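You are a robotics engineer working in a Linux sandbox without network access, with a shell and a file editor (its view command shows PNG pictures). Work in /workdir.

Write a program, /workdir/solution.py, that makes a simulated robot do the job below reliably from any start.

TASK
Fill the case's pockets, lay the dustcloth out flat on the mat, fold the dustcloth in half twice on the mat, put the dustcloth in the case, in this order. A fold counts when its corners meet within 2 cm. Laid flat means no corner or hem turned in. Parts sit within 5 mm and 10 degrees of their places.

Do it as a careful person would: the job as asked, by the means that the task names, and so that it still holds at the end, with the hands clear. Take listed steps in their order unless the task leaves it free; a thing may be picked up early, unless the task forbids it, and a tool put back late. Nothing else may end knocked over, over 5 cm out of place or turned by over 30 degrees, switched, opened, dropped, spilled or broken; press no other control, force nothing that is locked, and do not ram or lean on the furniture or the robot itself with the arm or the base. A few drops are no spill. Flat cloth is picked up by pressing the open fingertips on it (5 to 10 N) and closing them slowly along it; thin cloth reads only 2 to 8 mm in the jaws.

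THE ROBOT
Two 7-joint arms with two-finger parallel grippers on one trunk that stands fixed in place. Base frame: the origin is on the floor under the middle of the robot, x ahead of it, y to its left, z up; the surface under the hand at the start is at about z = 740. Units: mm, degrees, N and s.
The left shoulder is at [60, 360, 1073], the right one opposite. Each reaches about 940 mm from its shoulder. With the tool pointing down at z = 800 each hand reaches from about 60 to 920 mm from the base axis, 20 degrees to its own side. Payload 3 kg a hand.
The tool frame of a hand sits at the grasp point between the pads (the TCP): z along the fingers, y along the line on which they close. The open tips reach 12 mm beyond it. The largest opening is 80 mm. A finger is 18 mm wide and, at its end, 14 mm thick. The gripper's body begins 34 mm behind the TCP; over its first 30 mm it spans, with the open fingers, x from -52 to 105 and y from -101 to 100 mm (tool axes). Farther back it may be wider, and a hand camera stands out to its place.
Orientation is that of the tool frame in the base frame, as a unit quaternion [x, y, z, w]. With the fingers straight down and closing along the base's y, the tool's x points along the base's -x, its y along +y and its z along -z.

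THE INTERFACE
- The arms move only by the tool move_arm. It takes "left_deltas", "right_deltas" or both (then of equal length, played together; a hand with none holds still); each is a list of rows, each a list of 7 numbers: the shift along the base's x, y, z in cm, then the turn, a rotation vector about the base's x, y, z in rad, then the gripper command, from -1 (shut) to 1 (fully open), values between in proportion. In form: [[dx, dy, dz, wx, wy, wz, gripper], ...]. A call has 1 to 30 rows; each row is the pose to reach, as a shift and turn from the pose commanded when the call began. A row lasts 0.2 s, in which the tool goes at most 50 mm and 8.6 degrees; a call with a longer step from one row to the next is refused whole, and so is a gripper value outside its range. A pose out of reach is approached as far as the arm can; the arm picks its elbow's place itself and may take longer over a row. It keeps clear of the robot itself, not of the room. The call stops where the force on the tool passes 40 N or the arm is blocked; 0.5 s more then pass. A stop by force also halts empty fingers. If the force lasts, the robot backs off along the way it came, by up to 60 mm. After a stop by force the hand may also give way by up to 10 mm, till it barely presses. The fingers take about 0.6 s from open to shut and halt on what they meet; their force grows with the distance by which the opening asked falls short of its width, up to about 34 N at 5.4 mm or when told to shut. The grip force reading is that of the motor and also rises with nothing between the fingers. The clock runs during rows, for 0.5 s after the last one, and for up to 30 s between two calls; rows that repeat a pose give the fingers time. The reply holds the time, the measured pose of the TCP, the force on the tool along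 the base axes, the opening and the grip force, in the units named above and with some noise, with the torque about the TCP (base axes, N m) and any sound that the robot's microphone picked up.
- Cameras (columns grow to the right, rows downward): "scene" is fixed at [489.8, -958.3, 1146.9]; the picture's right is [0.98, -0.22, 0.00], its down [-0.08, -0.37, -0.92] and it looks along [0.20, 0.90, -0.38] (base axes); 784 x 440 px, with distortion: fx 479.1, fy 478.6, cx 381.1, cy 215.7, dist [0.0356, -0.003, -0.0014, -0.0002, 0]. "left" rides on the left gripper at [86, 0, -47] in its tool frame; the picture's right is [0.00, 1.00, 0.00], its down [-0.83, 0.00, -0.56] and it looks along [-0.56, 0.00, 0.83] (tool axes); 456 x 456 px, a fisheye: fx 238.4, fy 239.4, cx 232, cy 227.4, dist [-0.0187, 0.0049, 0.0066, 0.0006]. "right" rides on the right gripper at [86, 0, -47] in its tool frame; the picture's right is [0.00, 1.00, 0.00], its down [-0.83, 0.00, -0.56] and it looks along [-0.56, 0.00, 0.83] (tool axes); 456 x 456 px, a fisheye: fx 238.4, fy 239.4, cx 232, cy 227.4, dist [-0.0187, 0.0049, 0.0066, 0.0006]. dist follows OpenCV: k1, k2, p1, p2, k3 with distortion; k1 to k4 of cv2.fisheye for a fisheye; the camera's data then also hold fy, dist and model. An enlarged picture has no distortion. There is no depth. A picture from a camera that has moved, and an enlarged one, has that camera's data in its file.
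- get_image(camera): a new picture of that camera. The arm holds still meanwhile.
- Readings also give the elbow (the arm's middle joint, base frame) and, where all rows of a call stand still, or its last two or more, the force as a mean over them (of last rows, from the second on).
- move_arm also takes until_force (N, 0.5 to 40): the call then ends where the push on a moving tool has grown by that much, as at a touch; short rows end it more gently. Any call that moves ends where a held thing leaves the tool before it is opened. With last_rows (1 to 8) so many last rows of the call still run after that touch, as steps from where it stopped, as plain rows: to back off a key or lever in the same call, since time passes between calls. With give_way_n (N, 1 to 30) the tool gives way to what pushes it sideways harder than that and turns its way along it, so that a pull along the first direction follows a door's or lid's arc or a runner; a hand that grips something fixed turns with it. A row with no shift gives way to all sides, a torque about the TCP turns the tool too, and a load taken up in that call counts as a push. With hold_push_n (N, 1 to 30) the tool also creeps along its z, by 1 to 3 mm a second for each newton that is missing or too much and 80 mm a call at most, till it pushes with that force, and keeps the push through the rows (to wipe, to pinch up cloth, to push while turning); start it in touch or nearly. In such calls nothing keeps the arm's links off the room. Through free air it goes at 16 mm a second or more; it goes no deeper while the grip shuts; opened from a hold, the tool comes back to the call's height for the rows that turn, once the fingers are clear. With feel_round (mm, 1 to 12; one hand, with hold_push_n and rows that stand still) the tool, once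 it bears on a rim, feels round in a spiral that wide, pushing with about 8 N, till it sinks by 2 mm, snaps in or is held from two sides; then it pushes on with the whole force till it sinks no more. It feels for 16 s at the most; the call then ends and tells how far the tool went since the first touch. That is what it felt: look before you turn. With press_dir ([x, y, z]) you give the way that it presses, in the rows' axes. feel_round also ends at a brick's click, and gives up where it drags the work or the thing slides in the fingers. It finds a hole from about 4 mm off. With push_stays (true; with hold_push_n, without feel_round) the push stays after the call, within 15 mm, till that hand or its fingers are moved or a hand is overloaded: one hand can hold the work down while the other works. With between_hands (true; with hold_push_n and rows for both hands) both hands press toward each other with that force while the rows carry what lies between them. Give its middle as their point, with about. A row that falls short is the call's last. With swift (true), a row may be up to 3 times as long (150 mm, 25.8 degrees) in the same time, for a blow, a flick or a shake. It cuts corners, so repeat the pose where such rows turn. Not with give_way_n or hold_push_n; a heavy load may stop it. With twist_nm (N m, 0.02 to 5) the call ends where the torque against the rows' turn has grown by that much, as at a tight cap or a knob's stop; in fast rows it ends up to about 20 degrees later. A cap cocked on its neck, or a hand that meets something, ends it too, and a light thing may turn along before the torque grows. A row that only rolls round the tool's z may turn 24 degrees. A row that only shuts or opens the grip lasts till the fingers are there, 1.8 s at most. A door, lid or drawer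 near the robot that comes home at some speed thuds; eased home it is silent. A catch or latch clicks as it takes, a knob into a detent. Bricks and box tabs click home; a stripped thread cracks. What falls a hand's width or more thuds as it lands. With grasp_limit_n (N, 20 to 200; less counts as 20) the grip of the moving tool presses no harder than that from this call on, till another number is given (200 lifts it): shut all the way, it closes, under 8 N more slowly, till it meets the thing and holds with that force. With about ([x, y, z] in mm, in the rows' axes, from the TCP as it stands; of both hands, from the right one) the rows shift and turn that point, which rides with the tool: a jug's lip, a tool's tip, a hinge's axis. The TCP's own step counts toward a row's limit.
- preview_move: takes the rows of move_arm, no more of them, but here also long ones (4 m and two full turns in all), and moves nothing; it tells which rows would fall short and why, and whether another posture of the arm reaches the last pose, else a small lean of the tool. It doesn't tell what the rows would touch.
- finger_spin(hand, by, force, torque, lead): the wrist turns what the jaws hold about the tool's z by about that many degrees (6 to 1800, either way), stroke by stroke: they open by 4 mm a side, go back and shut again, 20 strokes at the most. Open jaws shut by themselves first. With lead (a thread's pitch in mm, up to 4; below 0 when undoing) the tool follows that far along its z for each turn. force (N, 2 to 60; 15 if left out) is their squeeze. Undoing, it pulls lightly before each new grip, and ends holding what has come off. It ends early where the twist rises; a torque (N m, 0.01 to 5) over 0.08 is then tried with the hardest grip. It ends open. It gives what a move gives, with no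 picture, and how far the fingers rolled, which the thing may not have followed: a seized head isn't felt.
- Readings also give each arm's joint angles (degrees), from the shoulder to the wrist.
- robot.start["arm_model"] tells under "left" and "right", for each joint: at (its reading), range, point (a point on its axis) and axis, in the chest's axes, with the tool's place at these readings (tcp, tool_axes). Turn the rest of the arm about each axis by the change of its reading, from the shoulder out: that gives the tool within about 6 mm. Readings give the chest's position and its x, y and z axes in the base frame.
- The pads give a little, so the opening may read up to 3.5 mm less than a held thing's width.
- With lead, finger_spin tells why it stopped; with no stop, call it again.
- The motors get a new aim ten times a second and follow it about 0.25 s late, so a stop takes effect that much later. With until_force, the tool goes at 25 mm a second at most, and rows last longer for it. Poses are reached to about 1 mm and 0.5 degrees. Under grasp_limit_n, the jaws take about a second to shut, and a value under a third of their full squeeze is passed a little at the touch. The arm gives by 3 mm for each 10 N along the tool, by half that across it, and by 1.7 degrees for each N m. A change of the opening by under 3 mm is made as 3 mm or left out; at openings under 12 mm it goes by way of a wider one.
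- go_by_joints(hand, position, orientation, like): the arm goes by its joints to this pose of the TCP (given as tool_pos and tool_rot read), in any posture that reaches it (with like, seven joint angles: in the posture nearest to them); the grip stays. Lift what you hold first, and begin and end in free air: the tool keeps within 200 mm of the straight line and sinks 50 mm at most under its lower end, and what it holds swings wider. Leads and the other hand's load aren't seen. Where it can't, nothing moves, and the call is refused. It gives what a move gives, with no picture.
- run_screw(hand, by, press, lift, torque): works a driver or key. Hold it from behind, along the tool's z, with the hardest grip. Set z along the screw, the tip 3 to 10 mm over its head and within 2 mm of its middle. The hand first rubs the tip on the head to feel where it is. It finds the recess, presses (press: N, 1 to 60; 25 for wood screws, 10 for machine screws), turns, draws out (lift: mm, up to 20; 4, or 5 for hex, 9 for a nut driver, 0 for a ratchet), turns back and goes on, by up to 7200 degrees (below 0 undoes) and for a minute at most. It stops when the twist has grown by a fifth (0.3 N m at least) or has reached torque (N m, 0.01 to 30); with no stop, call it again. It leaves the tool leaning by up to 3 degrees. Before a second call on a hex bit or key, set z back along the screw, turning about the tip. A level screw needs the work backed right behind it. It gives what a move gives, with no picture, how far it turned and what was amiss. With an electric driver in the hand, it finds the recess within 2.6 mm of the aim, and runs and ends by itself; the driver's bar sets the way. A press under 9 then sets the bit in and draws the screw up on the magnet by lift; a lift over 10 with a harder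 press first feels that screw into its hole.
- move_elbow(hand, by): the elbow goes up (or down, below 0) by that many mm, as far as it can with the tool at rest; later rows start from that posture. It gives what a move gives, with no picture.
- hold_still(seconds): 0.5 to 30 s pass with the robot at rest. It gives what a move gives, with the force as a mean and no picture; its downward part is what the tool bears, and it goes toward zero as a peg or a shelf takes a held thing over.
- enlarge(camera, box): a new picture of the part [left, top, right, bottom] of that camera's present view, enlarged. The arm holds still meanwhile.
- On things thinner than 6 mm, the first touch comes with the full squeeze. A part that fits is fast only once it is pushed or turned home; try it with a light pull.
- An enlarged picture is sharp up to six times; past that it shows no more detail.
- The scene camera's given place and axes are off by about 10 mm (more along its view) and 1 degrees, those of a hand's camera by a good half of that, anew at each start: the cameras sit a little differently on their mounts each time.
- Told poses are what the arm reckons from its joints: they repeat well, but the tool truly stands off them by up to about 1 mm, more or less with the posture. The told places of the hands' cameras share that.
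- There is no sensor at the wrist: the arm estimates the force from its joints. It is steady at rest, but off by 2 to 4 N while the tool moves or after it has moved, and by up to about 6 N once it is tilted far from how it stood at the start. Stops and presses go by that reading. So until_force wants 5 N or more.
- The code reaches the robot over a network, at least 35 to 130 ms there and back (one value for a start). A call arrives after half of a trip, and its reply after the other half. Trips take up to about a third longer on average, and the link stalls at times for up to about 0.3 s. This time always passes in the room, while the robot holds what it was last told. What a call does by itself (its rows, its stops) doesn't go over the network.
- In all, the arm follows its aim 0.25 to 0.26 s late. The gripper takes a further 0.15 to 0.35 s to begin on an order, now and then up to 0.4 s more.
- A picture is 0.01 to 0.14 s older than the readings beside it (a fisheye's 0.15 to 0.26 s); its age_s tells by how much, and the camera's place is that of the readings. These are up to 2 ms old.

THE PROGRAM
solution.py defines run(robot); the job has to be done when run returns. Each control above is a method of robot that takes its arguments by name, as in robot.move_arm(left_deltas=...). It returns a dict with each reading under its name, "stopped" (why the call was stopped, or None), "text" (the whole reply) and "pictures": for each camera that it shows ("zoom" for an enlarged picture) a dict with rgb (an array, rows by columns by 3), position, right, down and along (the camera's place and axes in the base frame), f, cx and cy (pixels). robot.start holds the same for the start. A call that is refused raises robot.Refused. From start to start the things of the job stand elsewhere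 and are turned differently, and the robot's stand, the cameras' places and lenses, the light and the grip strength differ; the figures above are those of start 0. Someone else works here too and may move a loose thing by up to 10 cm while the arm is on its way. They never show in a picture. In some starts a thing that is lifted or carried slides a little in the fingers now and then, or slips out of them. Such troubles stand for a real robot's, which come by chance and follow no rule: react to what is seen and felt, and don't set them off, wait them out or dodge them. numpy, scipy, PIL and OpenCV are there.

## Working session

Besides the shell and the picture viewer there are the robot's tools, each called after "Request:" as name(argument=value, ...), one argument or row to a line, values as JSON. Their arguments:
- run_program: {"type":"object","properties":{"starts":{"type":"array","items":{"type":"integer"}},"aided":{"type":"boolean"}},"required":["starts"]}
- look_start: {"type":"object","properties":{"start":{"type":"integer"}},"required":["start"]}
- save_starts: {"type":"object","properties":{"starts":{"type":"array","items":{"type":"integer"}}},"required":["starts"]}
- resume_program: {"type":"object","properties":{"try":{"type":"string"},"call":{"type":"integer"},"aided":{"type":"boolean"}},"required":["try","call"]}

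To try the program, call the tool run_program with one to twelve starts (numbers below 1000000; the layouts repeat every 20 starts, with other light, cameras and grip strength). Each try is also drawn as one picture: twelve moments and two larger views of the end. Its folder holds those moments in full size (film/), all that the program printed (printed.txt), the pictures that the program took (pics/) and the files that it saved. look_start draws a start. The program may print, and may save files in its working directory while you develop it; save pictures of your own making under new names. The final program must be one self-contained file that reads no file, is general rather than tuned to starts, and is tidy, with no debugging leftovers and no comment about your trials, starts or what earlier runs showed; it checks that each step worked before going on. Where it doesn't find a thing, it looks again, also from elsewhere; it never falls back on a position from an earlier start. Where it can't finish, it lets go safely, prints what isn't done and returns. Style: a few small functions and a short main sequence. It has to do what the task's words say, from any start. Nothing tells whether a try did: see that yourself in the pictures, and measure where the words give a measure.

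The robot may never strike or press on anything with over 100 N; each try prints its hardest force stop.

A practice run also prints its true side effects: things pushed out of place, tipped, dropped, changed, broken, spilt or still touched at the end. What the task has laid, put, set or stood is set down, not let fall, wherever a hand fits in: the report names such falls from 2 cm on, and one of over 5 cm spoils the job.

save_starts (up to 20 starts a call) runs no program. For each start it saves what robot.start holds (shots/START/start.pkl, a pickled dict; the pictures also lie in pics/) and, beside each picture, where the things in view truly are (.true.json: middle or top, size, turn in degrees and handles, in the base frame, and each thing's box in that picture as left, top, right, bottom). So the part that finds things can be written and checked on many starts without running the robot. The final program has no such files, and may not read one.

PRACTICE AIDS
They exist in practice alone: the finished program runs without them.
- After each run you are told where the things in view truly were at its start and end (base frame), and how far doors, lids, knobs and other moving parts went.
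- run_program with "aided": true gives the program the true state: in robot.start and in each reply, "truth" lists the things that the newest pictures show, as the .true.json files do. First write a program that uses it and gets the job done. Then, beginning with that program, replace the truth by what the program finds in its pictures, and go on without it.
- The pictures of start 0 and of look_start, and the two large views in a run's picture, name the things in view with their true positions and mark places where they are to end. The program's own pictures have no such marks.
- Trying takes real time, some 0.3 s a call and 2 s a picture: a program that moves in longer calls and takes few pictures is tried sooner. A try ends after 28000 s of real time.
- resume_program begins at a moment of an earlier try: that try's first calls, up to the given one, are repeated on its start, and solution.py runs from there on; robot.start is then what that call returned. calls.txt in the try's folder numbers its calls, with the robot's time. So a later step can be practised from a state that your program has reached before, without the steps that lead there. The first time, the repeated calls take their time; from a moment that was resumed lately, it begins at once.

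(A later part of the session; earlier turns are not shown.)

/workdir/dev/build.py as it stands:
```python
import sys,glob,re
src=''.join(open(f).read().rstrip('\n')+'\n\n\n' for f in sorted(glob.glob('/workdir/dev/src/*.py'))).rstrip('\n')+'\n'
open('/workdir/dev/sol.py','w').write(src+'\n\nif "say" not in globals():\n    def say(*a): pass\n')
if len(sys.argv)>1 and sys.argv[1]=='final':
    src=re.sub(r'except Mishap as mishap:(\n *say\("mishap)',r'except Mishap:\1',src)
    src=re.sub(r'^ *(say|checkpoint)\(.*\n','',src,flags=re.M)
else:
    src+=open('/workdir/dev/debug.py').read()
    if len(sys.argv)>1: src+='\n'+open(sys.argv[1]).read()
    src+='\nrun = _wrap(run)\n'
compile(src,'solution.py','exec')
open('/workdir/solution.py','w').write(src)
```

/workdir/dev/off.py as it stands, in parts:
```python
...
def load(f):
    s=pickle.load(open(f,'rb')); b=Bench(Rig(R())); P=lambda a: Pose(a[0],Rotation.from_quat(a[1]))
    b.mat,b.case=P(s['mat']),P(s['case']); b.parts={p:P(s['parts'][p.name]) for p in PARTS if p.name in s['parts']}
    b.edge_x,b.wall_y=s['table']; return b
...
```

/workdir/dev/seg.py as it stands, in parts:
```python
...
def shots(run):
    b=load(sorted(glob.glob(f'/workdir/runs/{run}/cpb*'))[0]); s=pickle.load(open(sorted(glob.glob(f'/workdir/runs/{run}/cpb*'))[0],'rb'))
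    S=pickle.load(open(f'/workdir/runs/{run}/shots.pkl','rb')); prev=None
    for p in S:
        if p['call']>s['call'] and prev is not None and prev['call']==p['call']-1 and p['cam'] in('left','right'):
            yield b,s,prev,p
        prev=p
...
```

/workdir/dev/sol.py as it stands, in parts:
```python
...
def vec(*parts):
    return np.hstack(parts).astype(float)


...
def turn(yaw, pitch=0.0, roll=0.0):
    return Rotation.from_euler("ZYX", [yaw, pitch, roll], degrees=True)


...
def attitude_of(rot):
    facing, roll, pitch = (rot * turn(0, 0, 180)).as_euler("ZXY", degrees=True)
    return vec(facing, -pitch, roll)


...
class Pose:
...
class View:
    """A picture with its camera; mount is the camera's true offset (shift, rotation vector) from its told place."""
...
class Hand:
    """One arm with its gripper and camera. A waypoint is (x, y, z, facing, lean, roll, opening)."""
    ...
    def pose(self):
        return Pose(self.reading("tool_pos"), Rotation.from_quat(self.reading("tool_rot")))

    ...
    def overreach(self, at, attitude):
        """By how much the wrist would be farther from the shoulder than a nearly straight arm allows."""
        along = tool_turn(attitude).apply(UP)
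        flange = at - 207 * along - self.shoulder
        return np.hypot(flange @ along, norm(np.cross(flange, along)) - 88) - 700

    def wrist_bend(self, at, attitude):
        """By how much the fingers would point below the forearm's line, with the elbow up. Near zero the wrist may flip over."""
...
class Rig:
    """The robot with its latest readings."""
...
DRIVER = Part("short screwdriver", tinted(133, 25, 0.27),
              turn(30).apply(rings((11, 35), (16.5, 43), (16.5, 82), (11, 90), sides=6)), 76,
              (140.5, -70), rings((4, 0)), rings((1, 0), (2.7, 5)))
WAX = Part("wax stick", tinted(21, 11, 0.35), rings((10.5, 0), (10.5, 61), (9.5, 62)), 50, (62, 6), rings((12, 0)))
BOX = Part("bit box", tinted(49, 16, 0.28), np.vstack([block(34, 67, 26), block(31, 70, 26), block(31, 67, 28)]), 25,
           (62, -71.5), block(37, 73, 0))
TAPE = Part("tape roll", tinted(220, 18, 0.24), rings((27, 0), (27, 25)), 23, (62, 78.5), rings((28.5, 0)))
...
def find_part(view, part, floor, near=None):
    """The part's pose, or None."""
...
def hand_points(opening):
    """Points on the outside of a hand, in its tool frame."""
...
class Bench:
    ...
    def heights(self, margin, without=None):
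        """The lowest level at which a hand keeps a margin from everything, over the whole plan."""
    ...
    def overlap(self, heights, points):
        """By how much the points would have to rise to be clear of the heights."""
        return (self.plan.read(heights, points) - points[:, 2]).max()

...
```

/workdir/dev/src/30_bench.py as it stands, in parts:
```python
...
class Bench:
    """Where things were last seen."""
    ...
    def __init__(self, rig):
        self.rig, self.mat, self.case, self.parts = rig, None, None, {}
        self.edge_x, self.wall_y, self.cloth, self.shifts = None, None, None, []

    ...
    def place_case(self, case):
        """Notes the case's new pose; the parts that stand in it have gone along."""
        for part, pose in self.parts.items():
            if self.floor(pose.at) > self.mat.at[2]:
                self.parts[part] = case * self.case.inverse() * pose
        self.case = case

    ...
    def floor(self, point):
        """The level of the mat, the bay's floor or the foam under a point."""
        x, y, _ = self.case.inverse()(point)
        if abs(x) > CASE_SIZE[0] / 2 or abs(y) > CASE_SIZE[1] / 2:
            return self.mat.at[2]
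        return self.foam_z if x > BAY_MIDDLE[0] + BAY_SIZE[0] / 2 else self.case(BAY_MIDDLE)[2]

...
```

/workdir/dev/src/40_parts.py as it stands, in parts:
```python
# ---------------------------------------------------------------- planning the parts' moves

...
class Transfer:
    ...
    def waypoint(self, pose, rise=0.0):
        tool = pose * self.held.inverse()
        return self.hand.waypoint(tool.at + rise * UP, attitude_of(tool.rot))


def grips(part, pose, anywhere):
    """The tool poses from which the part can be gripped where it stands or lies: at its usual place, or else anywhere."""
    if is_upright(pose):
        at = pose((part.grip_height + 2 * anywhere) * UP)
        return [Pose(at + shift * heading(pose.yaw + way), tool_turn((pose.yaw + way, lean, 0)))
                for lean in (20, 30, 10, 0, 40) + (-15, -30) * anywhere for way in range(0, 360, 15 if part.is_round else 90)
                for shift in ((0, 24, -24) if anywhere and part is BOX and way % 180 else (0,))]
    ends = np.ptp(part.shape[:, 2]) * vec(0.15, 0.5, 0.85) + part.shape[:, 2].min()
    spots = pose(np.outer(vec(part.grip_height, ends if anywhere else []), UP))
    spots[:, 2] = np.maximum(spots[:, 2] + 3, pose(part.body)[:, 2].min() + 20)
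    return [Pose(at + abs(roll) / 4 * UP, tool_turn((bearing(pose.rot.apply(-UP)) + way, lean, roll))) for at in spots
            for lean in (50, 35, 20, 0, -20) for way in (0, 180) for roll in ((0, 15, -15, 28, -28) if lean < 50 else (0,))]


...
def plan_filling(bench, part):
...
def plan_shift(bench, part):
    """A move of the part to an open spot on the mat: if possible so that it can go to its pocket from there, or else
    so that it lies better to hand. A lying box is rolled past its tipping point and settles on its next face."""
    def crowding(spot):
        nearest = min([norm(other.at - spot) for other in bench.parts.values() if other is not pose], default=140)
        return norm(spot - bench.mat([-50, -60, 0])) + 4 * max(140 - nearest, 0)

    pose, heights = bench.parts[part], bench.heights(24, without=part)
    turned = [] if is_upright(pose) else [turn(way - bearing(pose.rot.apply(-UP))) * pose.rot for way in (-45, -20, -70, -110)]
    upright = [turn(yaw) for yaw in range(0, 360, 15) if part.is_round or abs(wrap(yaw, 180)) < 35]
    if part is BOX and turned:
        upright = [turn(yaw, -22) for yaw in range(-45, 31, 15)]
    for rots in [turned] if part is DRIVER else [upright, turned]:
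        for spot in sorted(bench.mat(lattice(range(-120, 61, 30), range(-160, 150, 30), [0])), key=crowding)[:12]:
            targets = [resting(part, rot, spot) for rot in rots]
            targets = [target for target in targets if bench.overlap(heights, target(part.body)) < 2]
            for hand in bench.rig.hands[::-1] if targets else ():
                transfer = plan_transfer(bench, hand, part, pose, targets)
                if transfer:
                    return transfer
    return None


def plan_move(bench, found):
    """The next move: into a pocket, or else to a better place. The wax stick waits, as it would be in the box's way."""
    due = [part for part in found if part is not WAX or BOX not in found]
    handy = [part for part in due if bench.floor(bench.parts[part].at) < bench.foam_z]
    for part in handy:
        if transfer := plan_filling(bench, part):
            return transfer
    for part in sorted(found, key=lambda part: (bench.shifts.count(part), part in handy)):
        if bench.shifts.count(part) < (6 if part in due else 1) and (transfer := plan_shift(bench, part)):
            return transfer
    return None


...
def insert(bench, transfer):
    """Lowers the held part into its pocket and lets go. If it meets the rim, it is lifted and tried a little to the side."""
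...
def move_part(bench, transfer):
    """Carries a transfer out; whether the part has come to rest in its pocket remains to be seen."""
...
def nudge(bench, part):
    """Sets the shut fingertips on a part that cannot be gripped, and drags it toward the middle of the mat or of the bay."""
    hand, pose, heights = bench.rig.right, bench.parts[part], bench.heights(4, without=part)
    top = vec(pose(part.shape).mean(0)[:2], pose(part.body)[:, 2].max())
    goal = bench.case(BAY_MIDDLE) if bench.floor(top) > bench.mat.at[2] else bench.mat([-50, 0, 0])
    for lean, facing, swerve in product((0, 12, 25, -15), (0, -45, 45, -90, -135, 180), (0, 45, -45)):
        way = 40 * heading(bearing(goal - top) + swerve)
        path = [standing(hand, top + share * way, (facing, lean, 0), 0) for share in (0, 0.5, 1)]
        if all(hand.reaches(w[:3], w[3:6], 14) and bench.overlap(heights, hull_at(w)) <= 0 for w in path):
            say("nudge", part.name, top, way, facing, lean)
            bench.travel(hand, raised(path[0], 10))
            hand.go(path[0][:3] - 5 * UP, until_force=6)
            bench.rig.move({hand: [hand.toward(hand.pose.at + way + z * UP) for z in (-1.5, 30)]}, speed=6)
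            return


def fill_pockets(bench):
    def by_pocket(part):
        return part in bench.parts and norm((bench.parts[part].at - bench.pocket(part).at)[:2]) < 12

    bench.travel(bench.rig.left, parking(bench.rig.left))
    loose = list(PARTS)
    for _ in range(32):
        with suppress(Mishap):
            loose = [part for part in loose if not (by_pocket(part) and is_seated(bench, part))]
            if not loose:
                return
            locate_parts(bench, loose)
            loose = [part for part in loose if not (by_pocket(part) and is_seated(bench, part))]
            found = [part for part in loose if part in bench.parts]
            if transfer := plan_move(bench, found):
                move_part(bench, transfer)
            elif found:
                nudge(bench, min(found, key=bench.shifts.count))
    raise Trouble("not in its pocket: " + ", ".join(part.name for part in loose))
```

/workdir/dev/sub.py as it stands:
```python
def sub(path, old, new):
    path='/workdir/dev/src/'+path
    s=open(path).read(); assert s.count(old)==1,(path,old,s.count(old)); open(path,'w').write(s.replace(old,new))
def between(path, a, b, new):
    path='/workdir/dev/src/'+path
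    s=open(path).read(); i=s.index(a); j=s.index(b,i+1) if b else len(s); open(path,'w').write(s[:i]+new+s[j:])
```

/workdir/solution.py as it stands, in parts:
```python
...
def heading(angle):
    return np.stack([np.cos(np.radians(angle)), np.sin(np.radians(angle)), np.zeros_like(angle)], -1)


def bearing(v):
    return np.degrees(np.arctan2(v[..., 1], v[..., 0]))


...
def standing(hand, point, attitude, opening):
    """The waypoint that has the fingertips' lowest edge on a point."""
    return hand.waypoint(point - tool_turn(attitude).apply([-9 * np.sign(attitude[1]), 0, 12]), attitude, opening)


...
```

View /tmp/a.png

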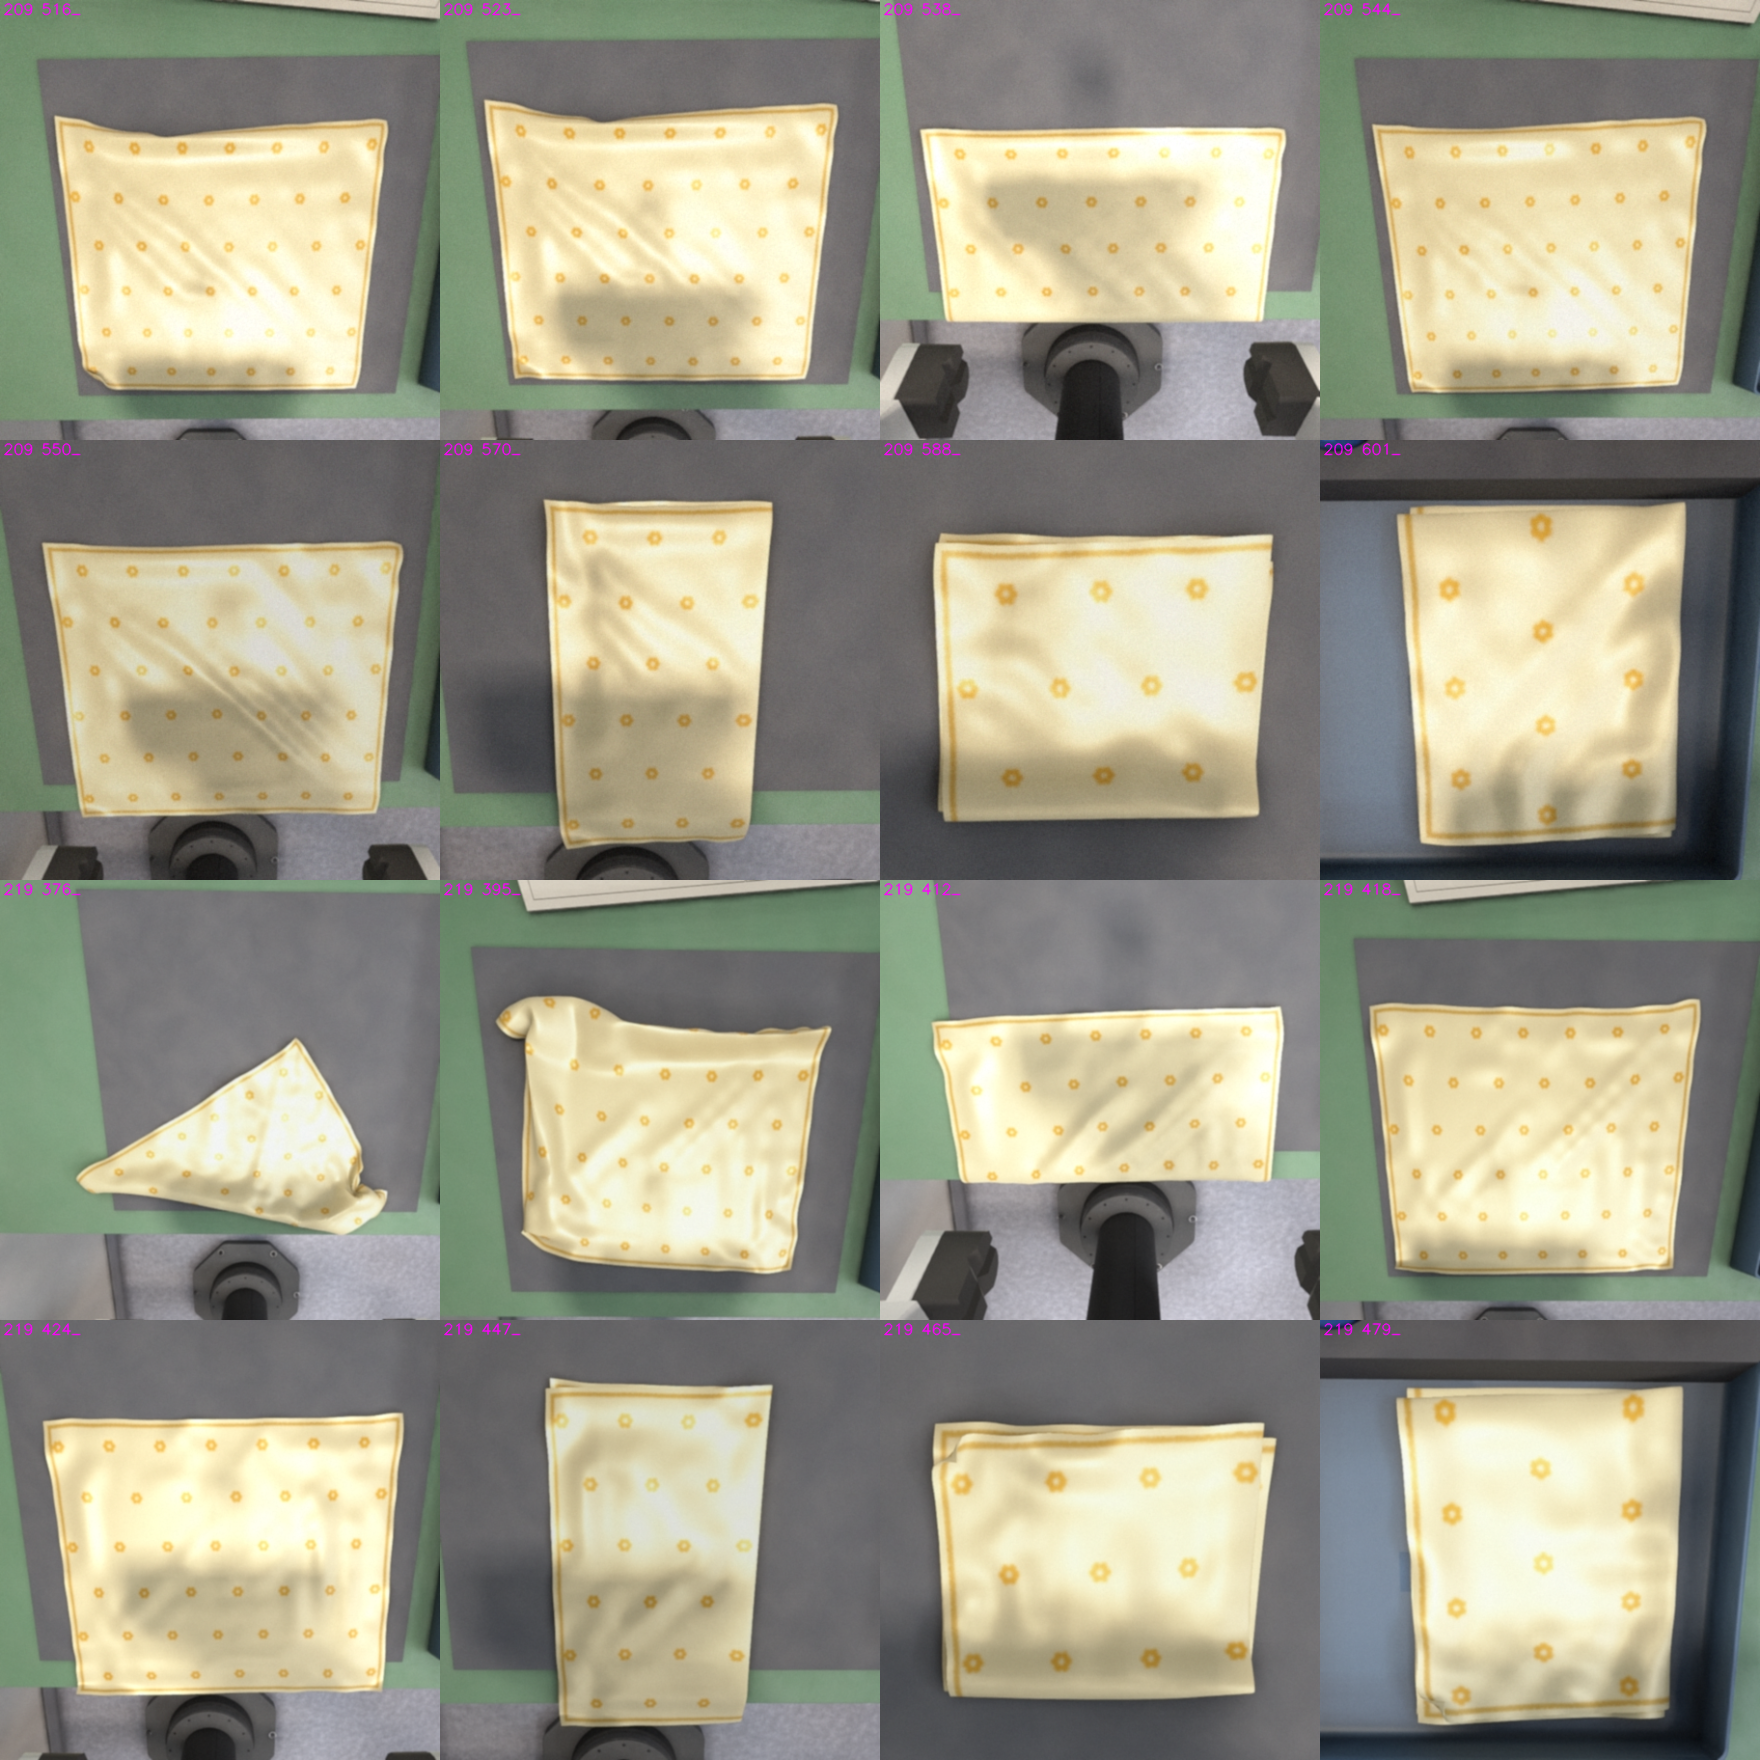

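View /tmp/b.png

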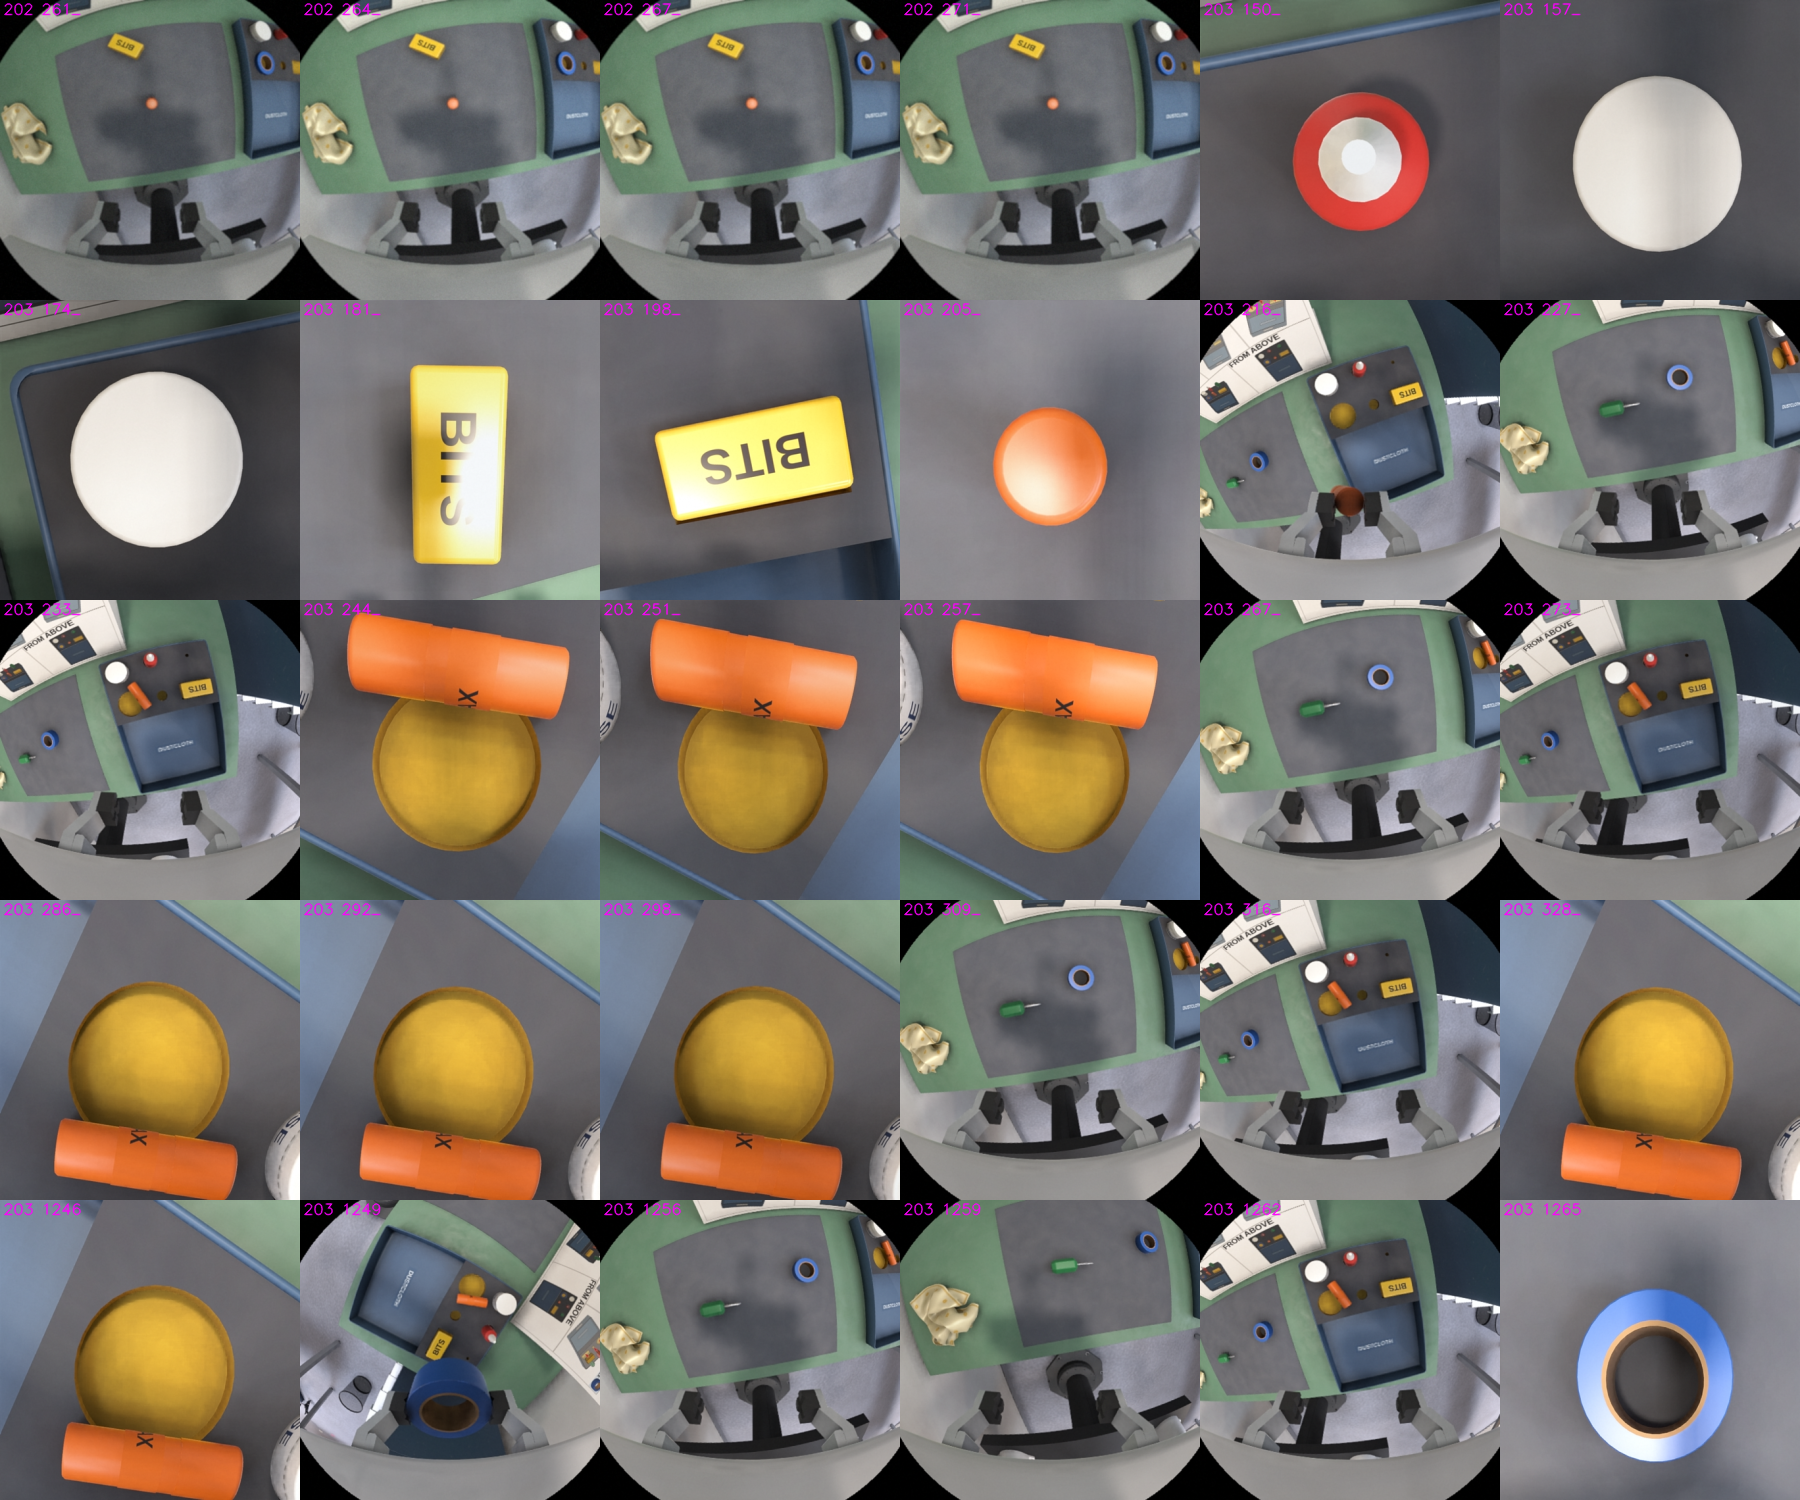

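```bash
cd /workdir; cat > /tmp/e.py <<'E'
import sys; sys.path.insert(0,'/workdir/dev')
from sub import *
between('40_parts.py','def plan_move','# ------------------------------------------------------------','''def strays(bench, found):
    """The parts that have come to lie on the foam, where they may cover a pocket, unless moving them has often failed."""
    return [part for part in found if bench.floor(bench.parts[part].at) >= bench.foam_z and bench.tries.count(part) < 8]


def plan_move(bench, found):
    """The next move: into a pocket, or else to a better place. The wax stick waits, as it would be in the box's way."""
    due = [part for part in found if part is not WAX or BOX not in found]
    handy = [part for part in due if bench.floor(bench.parts[part].at) < bench.foam_z]
    for part in sorted(handy, key=lambda part: bench.tries.count(part) // 3):
        if transfer := plan_filling(bench, part):
            return transfer
    for part in sorted(found, key=lambda part: (bench.shifts.count(part), part in handy)):
        if bench.shifts.count(part) < (6 if part in due else 1) and (transfer := plan_shift(bench, part)):
            return transfer
    return None


''')
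sub('30_bench.py','self.edge_x, self.wall_y, self.cloth, self.shifts = None, None, None, []','self.edge_x, self.wall_y, self.cloth, self.shifts, self.tries = None, None, None, [], []')
sub('40_parts.py','''            if transfer := plan_move(bench, found):
                move_part(bench, transfer)
            elif found:
                nudge(bench, min(found, key=bench.shifts.count))
''','''            found = strays(bench, found) or found
            if transfer := plan_move(bench, found):
                bench.tries.append(transfer.part)
                move_part(bench, transfer)
            elif found:
                bench.tries.append(min(found, key=bench.tries.count))
                nudge(bench, bench.tries[-1])
''')
E
python3 /tmp/e.py && python3 dev/build.py final; cd dev; cat > t202.py <<'E'
from seg import *
import time
sol.say=lambda *a: print('   ',*[np.round(x,1) if isinstance(x,(np.ndarray,float)) else x for x in a])
f=sorted(glob.glob('/workdir/runs/149_start104/cpb*'))[0]
Bench.travel=lambda *a,**k: None; Rig.move=lambda *a,**k: True; Hand.go=lambda *a,**k: True
p=pickle.load(open('/workdir/runs/149_start104/shots.pkl','rb'))[20]
def show(t): return t and (t.part.name,t.fills,t.hand.name,t.waypoint(b.parts[t.part]).round(),t.waypoint(t.target).round())
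for x,y,yaw in ((879,-26,52),(879,-26,-38),(895,-26,52),(900,-100,20),(900,60,-30),(910,-26,-38),(910,-26,52)):
    b=load(f); b.rig.readings=p['read']; b.mat=Pose(vec(745,-50,742),turn(0))
    b.parts[BOX]=Pose(vec(x,y,742),turn(yaw)); b.parts[WAX]=Pose(vec(746,-58,742),turn(0))
    print(x,y,yaw,np.ptp(BOX.body,axis=0),show(plan_filling(b,BOX)),show(plan_shift(b,BOX))); nudge(b,BOX)
import json
b=load(f); b.rig.readings=p['read']; b.place_case(Pose(vec(752,-477,740),turn(4)))
j=json.load(open(glob.glob('/workdir/runs/150_start203/pics/233_*.json')[0])); j['rgb']=cv2.imread(glob.glob('/workdir/runs/150_start203/pics/233_*.png')[0])[...,::-1]
b.parts[WAX]=find_part(View(j,np.zeros(6)),WAX,b.floor); b.parts[TAPE]=Pose(vec(772,-125,742),turn(0)); b.parts[DRIVER]=Pose(vec(733,13,756),turn(0,90))
found=strays(b,[WAX,TAPE]); print([q.name for q in found], show(plan_move(b,found))); nudge(b,WAX)
E
timeout 100 python3 t202.py
```

```text
879 -26 52 [34. 70. 28.] None None
879 -26 -38 [34. 70. 28.] None None
895 -26 52 [34. 70. 28.] None None
900 -100 20 [34. 70. 28.] ('bit box', True, 'right', array([ 900., -100.,  767.,   20.,   40.,    0.,   80.]), array([ 814., -485.,  797.,    0.,   40.,   -0.,   80.])) ('bit box', False, 'right', array([ 900., -100.,  769.,   20.,   40.,    0.,   80.]), array([ 625., -150.,  769.,  -15.,   40.,   -0.,   80.]))
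900 60 -30 [34. 70. 28.] None None
910 -26 -38 [34. 70. 28.] None None
910 -26 52 [34. 70. 28.] None None
    find wax stick 1.1 [ 804.1 -428.6  796.5] 26.6 False
['wax stick'] ('wax stick', False, 'right', array([ 812., -425.,  806., -154.,    0.,   -0.,   80.]), array([ 658., -128.,  762.,  -20.,   -0.,   -0.,   80.]))
    nudge wax stick [ 841.  -410.9  807. ] [-37.3  14.6   0. ] 0 0
```

```bash
cd /workdir; cat > /tmp/e.py <<'E'
import sys; sys.path.insert(0,'/workdir/dev')
from sub import *
sub('40_parts.py','product((0, 12, 25, -15), (0, -45, 45, -90, -135, 180), (0, 45, -45))','product((0, 12, 25, -15, 38, 50), (0, 22, -45, 45, -90, -135, 180), (0, 45, -45))')
sub('40_parts.py','(20, 30, 10, 0, 40) + (-15, -30) * anywhere','(20, 30, 10, 0, 40) + (-15, -30, 48) * anywhere')
E
python3 /tmp/e.py && python3 dev/build.py final; cd dev; cat >> t202.py <<'E'
b=load(f); b.rig.readings=p['read']; b.mat=Pose(vec(745,-50,742),turn(0)); pose=Pose(vec(879,-26,742),turn(52)); b.parts[BOX]=pose
H=b.heights(3,without=BOX)
for hand in b.rig.hands:
    for g in grips(BOX,pose,True):
        a=attitude_of(g.rot); o=hand.overreach(g.at,a)
        if o<30: print(hand.name,g.at.round(),a.round(),round(o),round(hand.wrist_bend(g.at,a)),round(b.overlap(H,g(hand_points(60)))))
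E
timeout 100 python3 t202.py
```

```text
879 -26 52 [34. 70. 28.] None None
    nudge bit box [879. -26. 770.] [-39.7  -5.2   0. ] 22 38
879 -26 -38 [34. 70. 28.] None None
    nudge bit box [879. -26. 770.] [-39.7  -5.2   0. ] 22 38
895 -26 52 [34. 70. 28.] None None
900 -100 20 [34. 70. 28.] ('bit box', True, 'right', array([ 900., -100.,  767.,   20.,   40.,    0.,   80.]), array([ 814., -485.,  797.,    0.,   40.,   -0.,   80.])) ('bit box', False, 'right', array([ 900., -100.,  769.,   20.,   40.,    0.,   80.]), array([ 625., -150.,  769.,  -15.,   40.,   -0.,   80.]))
    nudge bit box [ 900. -100.  770.] [-38.9   9.5   0. ] 0 38
900 60 -30 [34. 70. 28.] None None
910 -26 -38 [34. 70. 28.] None None
910 -26 52 [34. 70. 28.] None None
    find wax stick 1.1 [ 804.1 -428.6  796.5] 26.6 False
['wax stick'] ('wax stick', False, 'right', array([ 812., -425.,  806., -154.,    0.,   -0.,   80.]), array([ 658., -128.,  762.,  -20.,   -0.,   -0.,   80.]))
    nudge wax stick [ 841.  -410.9  807. ] [-37.3  14.6   0. ] 0 0
left [860. -11. 769.] [-38.  30.  -0.] 24 35 -11
left [860. -11. 769.] [-38.  40.  -0.] 12 16 -11
left [860. -11. 769.] [142. -30.  -0.] 24 35 -3
left [860. -11. 769.] [-38.  48.   0.] 8 4 -11
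right [879. -26. 769.] [52. 40.  0.] 22 28 -11
right [879. -26. 769.] [52. 48.  0.] 16 18 -11
```

```bash
cd /workdir; cat > /tmp/e.py <<'E'
import sys; sys.path.insert(0,'/workdir/dev')
from sub import *
sub('40_parts.py','''    if part is BOX and turned:
        upright = [turn(yaw, -22) for yaw in range(-45, 31, 15)]
''','''    if part is BOX and turned:
        upright = [turn(yaw, -22) for yaw in range(-45, 31, 15)]
    elif part is BOX:
        turned = [turn(pose.yaw + yaw) for yaw in range(-30, 31, 15)]
''')
sub('40_parts.py',"key=crowding)[:12]:","key=crowding)[:48 if part is BOX else 12]:")
E
python3 /tmp/e.py && python3 dev/build.py final; cd dev; sed -i 's/    print(x,y,yaw,np.ptp(BOX.body,axis=0),show(plan_filling(b,BOX)),show(plan_shift(b,BOX)))/    t=time.process_time(); print(x,y,yaw,show(plan_shift(b,BOX)),time.process_time()-t)/' t202.py; timeout 100 python3 t202.py | head -14
```

```text
879 -26 52 None 7.078863115000001
    nudge bit box [879. -26. 770.] [-39.7  -5.2   0. ] 22 38
879 -26 -38 None 7.002272689
    nudge bit box [879. -26. 770.] [-39.7  -5.2   0. ] 22 38
895 -26 52 None 7.3146156430000016
900 -100 20 ('bit box', False, 'right', array([ 900., -100.,  769.,   20.,   40.,    0.,   80.]), array([ 625., -150.,  769.,  -15.,   40.,   -0.,   80.])) 0.04237078399999916
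    nudge bit box [ 900. -100.  770.] [-38.9   9.5   0. ] 0 38
900 60 -30 None 6.926578481
910 -26 -38 None 6.929115184000004
910 -26 52 None 6.910168403
    find wax stick 1.1 [ 804.1 -428.6  796.5] 26.6 False
['wax stick'] ('wax stick', False, 'right', array([ 812., -425.,  806., -154.,    0.,   -0.,   80.]), array([ 658., -128.,  762.,  -20.,   -0.,   -0.,   80.]))
    nudge wax stick [ 841.  -410.9  807. ] [-37.3  14.6   0. ] 0 0
left [860. -11. 769.] [-38.  30.  -0.] 24 35 -11
```

```bash
cd /workdir; cat > /tmp/e.py <<'E'
import sys; sys.path.insert(0,'/workdir/dev')
from sub import *
sub('40_parts.py','''    elif part is BOX:
        turned = [turn(pose.yaw + yaw) for yaw in range(-30, 31, 15)]
''','')
sub('40_parts.py',"key=crowding)[:48 if part is BOX else 12]:","key=crowding)[:12]:")
sub('40_parts.py','''    for lean, facing, swerve in product((0, 12, 25, -15, 38, 50), (0, 22, -45, 45, -90, -135, 180), (0, 45, -45)):
        way = 40 * heading(bearing(goal - top) + swerve)
        path = [standing(hand, top + share * way, (facing, lean, 0), 0) for share in (0, 0.5, 1)]
''','''    for start, lean, facing, swerve in product((0, 0.25), (0, 12, 25, -15, 38, 50), (0, 22, -45, 45, -90, -135, 180), (0, 45, -45)):
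        way = 40 * heading(bearing(goal - top) + swerve)
        path = [standing(hand, top + (start + share) * way, (facing, lean, 0), 0) for share in (0, 0.5, 1)]
''')
E
python3 /tmp/e.py && python3 dev/build.py final; cd dev; cat > tfill.py <<'E'
from seg import *
import json
sol.say=lambda *a: None
f=sorted(glob.glob('/workdir/runs/149_start104/cpb*'))[0]; b=load(f)
b.rig.readings=pickle.load(open('/workdir/runs/149_start104/shots.pkl','rb'))[20]['read']
Bench.travel=lambda *a,**k: None; Rig.move=lambda *a,**k: True; Hand.go=lambda *a,**k: True
b.parts[WAX]=Pose(vec(804,-428,796.5),turn(26,90)); b.parts[TAPE]=Pose(vec(772,-125,742),turn(0)); b.parts[BOX]=Pose(vec(879,-26,742),turn(52))
sol.is_seated=lambda b,p: p not in (WAX,TAPE,BOX); sol.locate_parts=lambda *a: None
log=[]; sol.move_part=lambda b,t: log.append(t.part.name[:4]+'FS'[not t.fills]); n=sol.nudge; sol.nudge=lambda b,p: (log.append('n'+p.name[:4]),n(b,p))
try: sol.fill_pockets(b)
except Trouble as t: print(t)
print(log)
E
timeout 60 python3 t202.py | head -14 | cut -c1-120; timeout 60 python3 tfill.py; cd ..; cp solution.py dev/final_B.py; cat >> solution.py <<'E'


_job = run


def run(robot):
    import time
    began = time.monotonic()

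    class Capped:
        def __getattr__(self, name):
            if name == "move_arm" and time.monotonic() - began > 2050:
                raise TimeoutError
            return getattr(robot, name)

    try:
        _job(Capped())
    except TimeoutError:
        print("cut off by the practice time cap")
E
grep -n "time\.\|MAX_REAL" dev/debug.py; python3 -c "import solution"; rm -rf __pycache__
```

```text
879 -26 52 None 0.896958475
    nudge bit box [879. -26. 770.] [-39.7  -5.2   0. ] 22 38
879 -26 -38 None 0.8793667950000001
    nudge bit box [879. -26. 770.] [-39.7  -5.2   0. ] 22 38
895 -26 52 None 0.881697435
    nudge bit box [895. -26. 770.] [-31.5  24.7   0. ] 0 50
900 -100 20 ('bit box', False, 'right', array([ 900., -100.,  769.,   20.,   40.,    0.,   80.]), array([ 625., -150.,  
    nudge bit box [ 900. -100.  770.] [-38.9   9.5   0. ] 0 38
900 60 -30 None 0.877389704
910 -26 -38 None 0.883589325
910 -26 52 None 0.8826119439999998
    find wax stick 1.1 [ 804.1 -428.6  796.5] 26.6 False
['wax stick'] ('wax stick', False, 'right', array([ 812., -425.,  806., -154.,    0.,   -0.,   80.]), array([ 658., -128
    nudge wax stick [ 841.  -410.9  807. ] [-37.3  14.6   0. ] 0 0
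not in its pocket: bit box, wax stick, tape roll
['wax S', 'wax S', 'wax S', 'wax S', 'wax S', 'wax S', 'wax S', 'wax S', 'tapeF', 'tapeF', 'tapeF', 'tapeF', 'tapeF', 'tapeF', 'tapeF', 'tapeF', 'tapeF', 'tapeF', 'tapeF', 'tapeF', 'tapeF', 'tapeF', 'tapeF', 'tapeF', 'tapeF', 'tapeF', 'tapeF', 'tapeF', 'tapeF', 'tapeF', 'tapeF', 'tapeF']
7:MAX_CALLS, MAX_REAL, VERBOSE = 1400, 3600, 70
10:        s._r = robot; s.start = robot.start; s.Refused = robot.Refused; s.shots = []; s.last = robot.start; s.n = 0; s.count = 0; s.t0 = _time.time(); s.tag = ''; s.truth = robot.start.get('truth')
14:            if s.count > MAX_CALLS or _time.time() - s.t0 > MAX_REAL: raise SystemExit('dev limit')
44:        rec = _Rec(robot); t0 = _time.time()
48:            _pk.dump(rec.shots, open('shots.pkl', 'wb')); _log('real', round(_time.time() - t0), 'cpu', round(_time.process_time()))
```

```bash
cd /workdir; sed -i 's/time.monotonic()/time.time()/g; s/> 2050:/> 2040:/' solution.py; tail -20 solution.py; diff <(head -n $(wc -l < dev/final_B.py) solution.py) dev/final_B.py && echo same
```

```text
    withdraw(bench)


_job = run


def run(robot):
    import time
    began = time.time()

    class Capped:
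        def __getattr__(self, name):
            if name == "move_arm" and time.time() - began > 2040:
                raise TimeoutError
            return getattr(robot, name)

    try:
        _job(Capped())
    except TimeoutError:
        print("cut off by the practice time cap")
same
```

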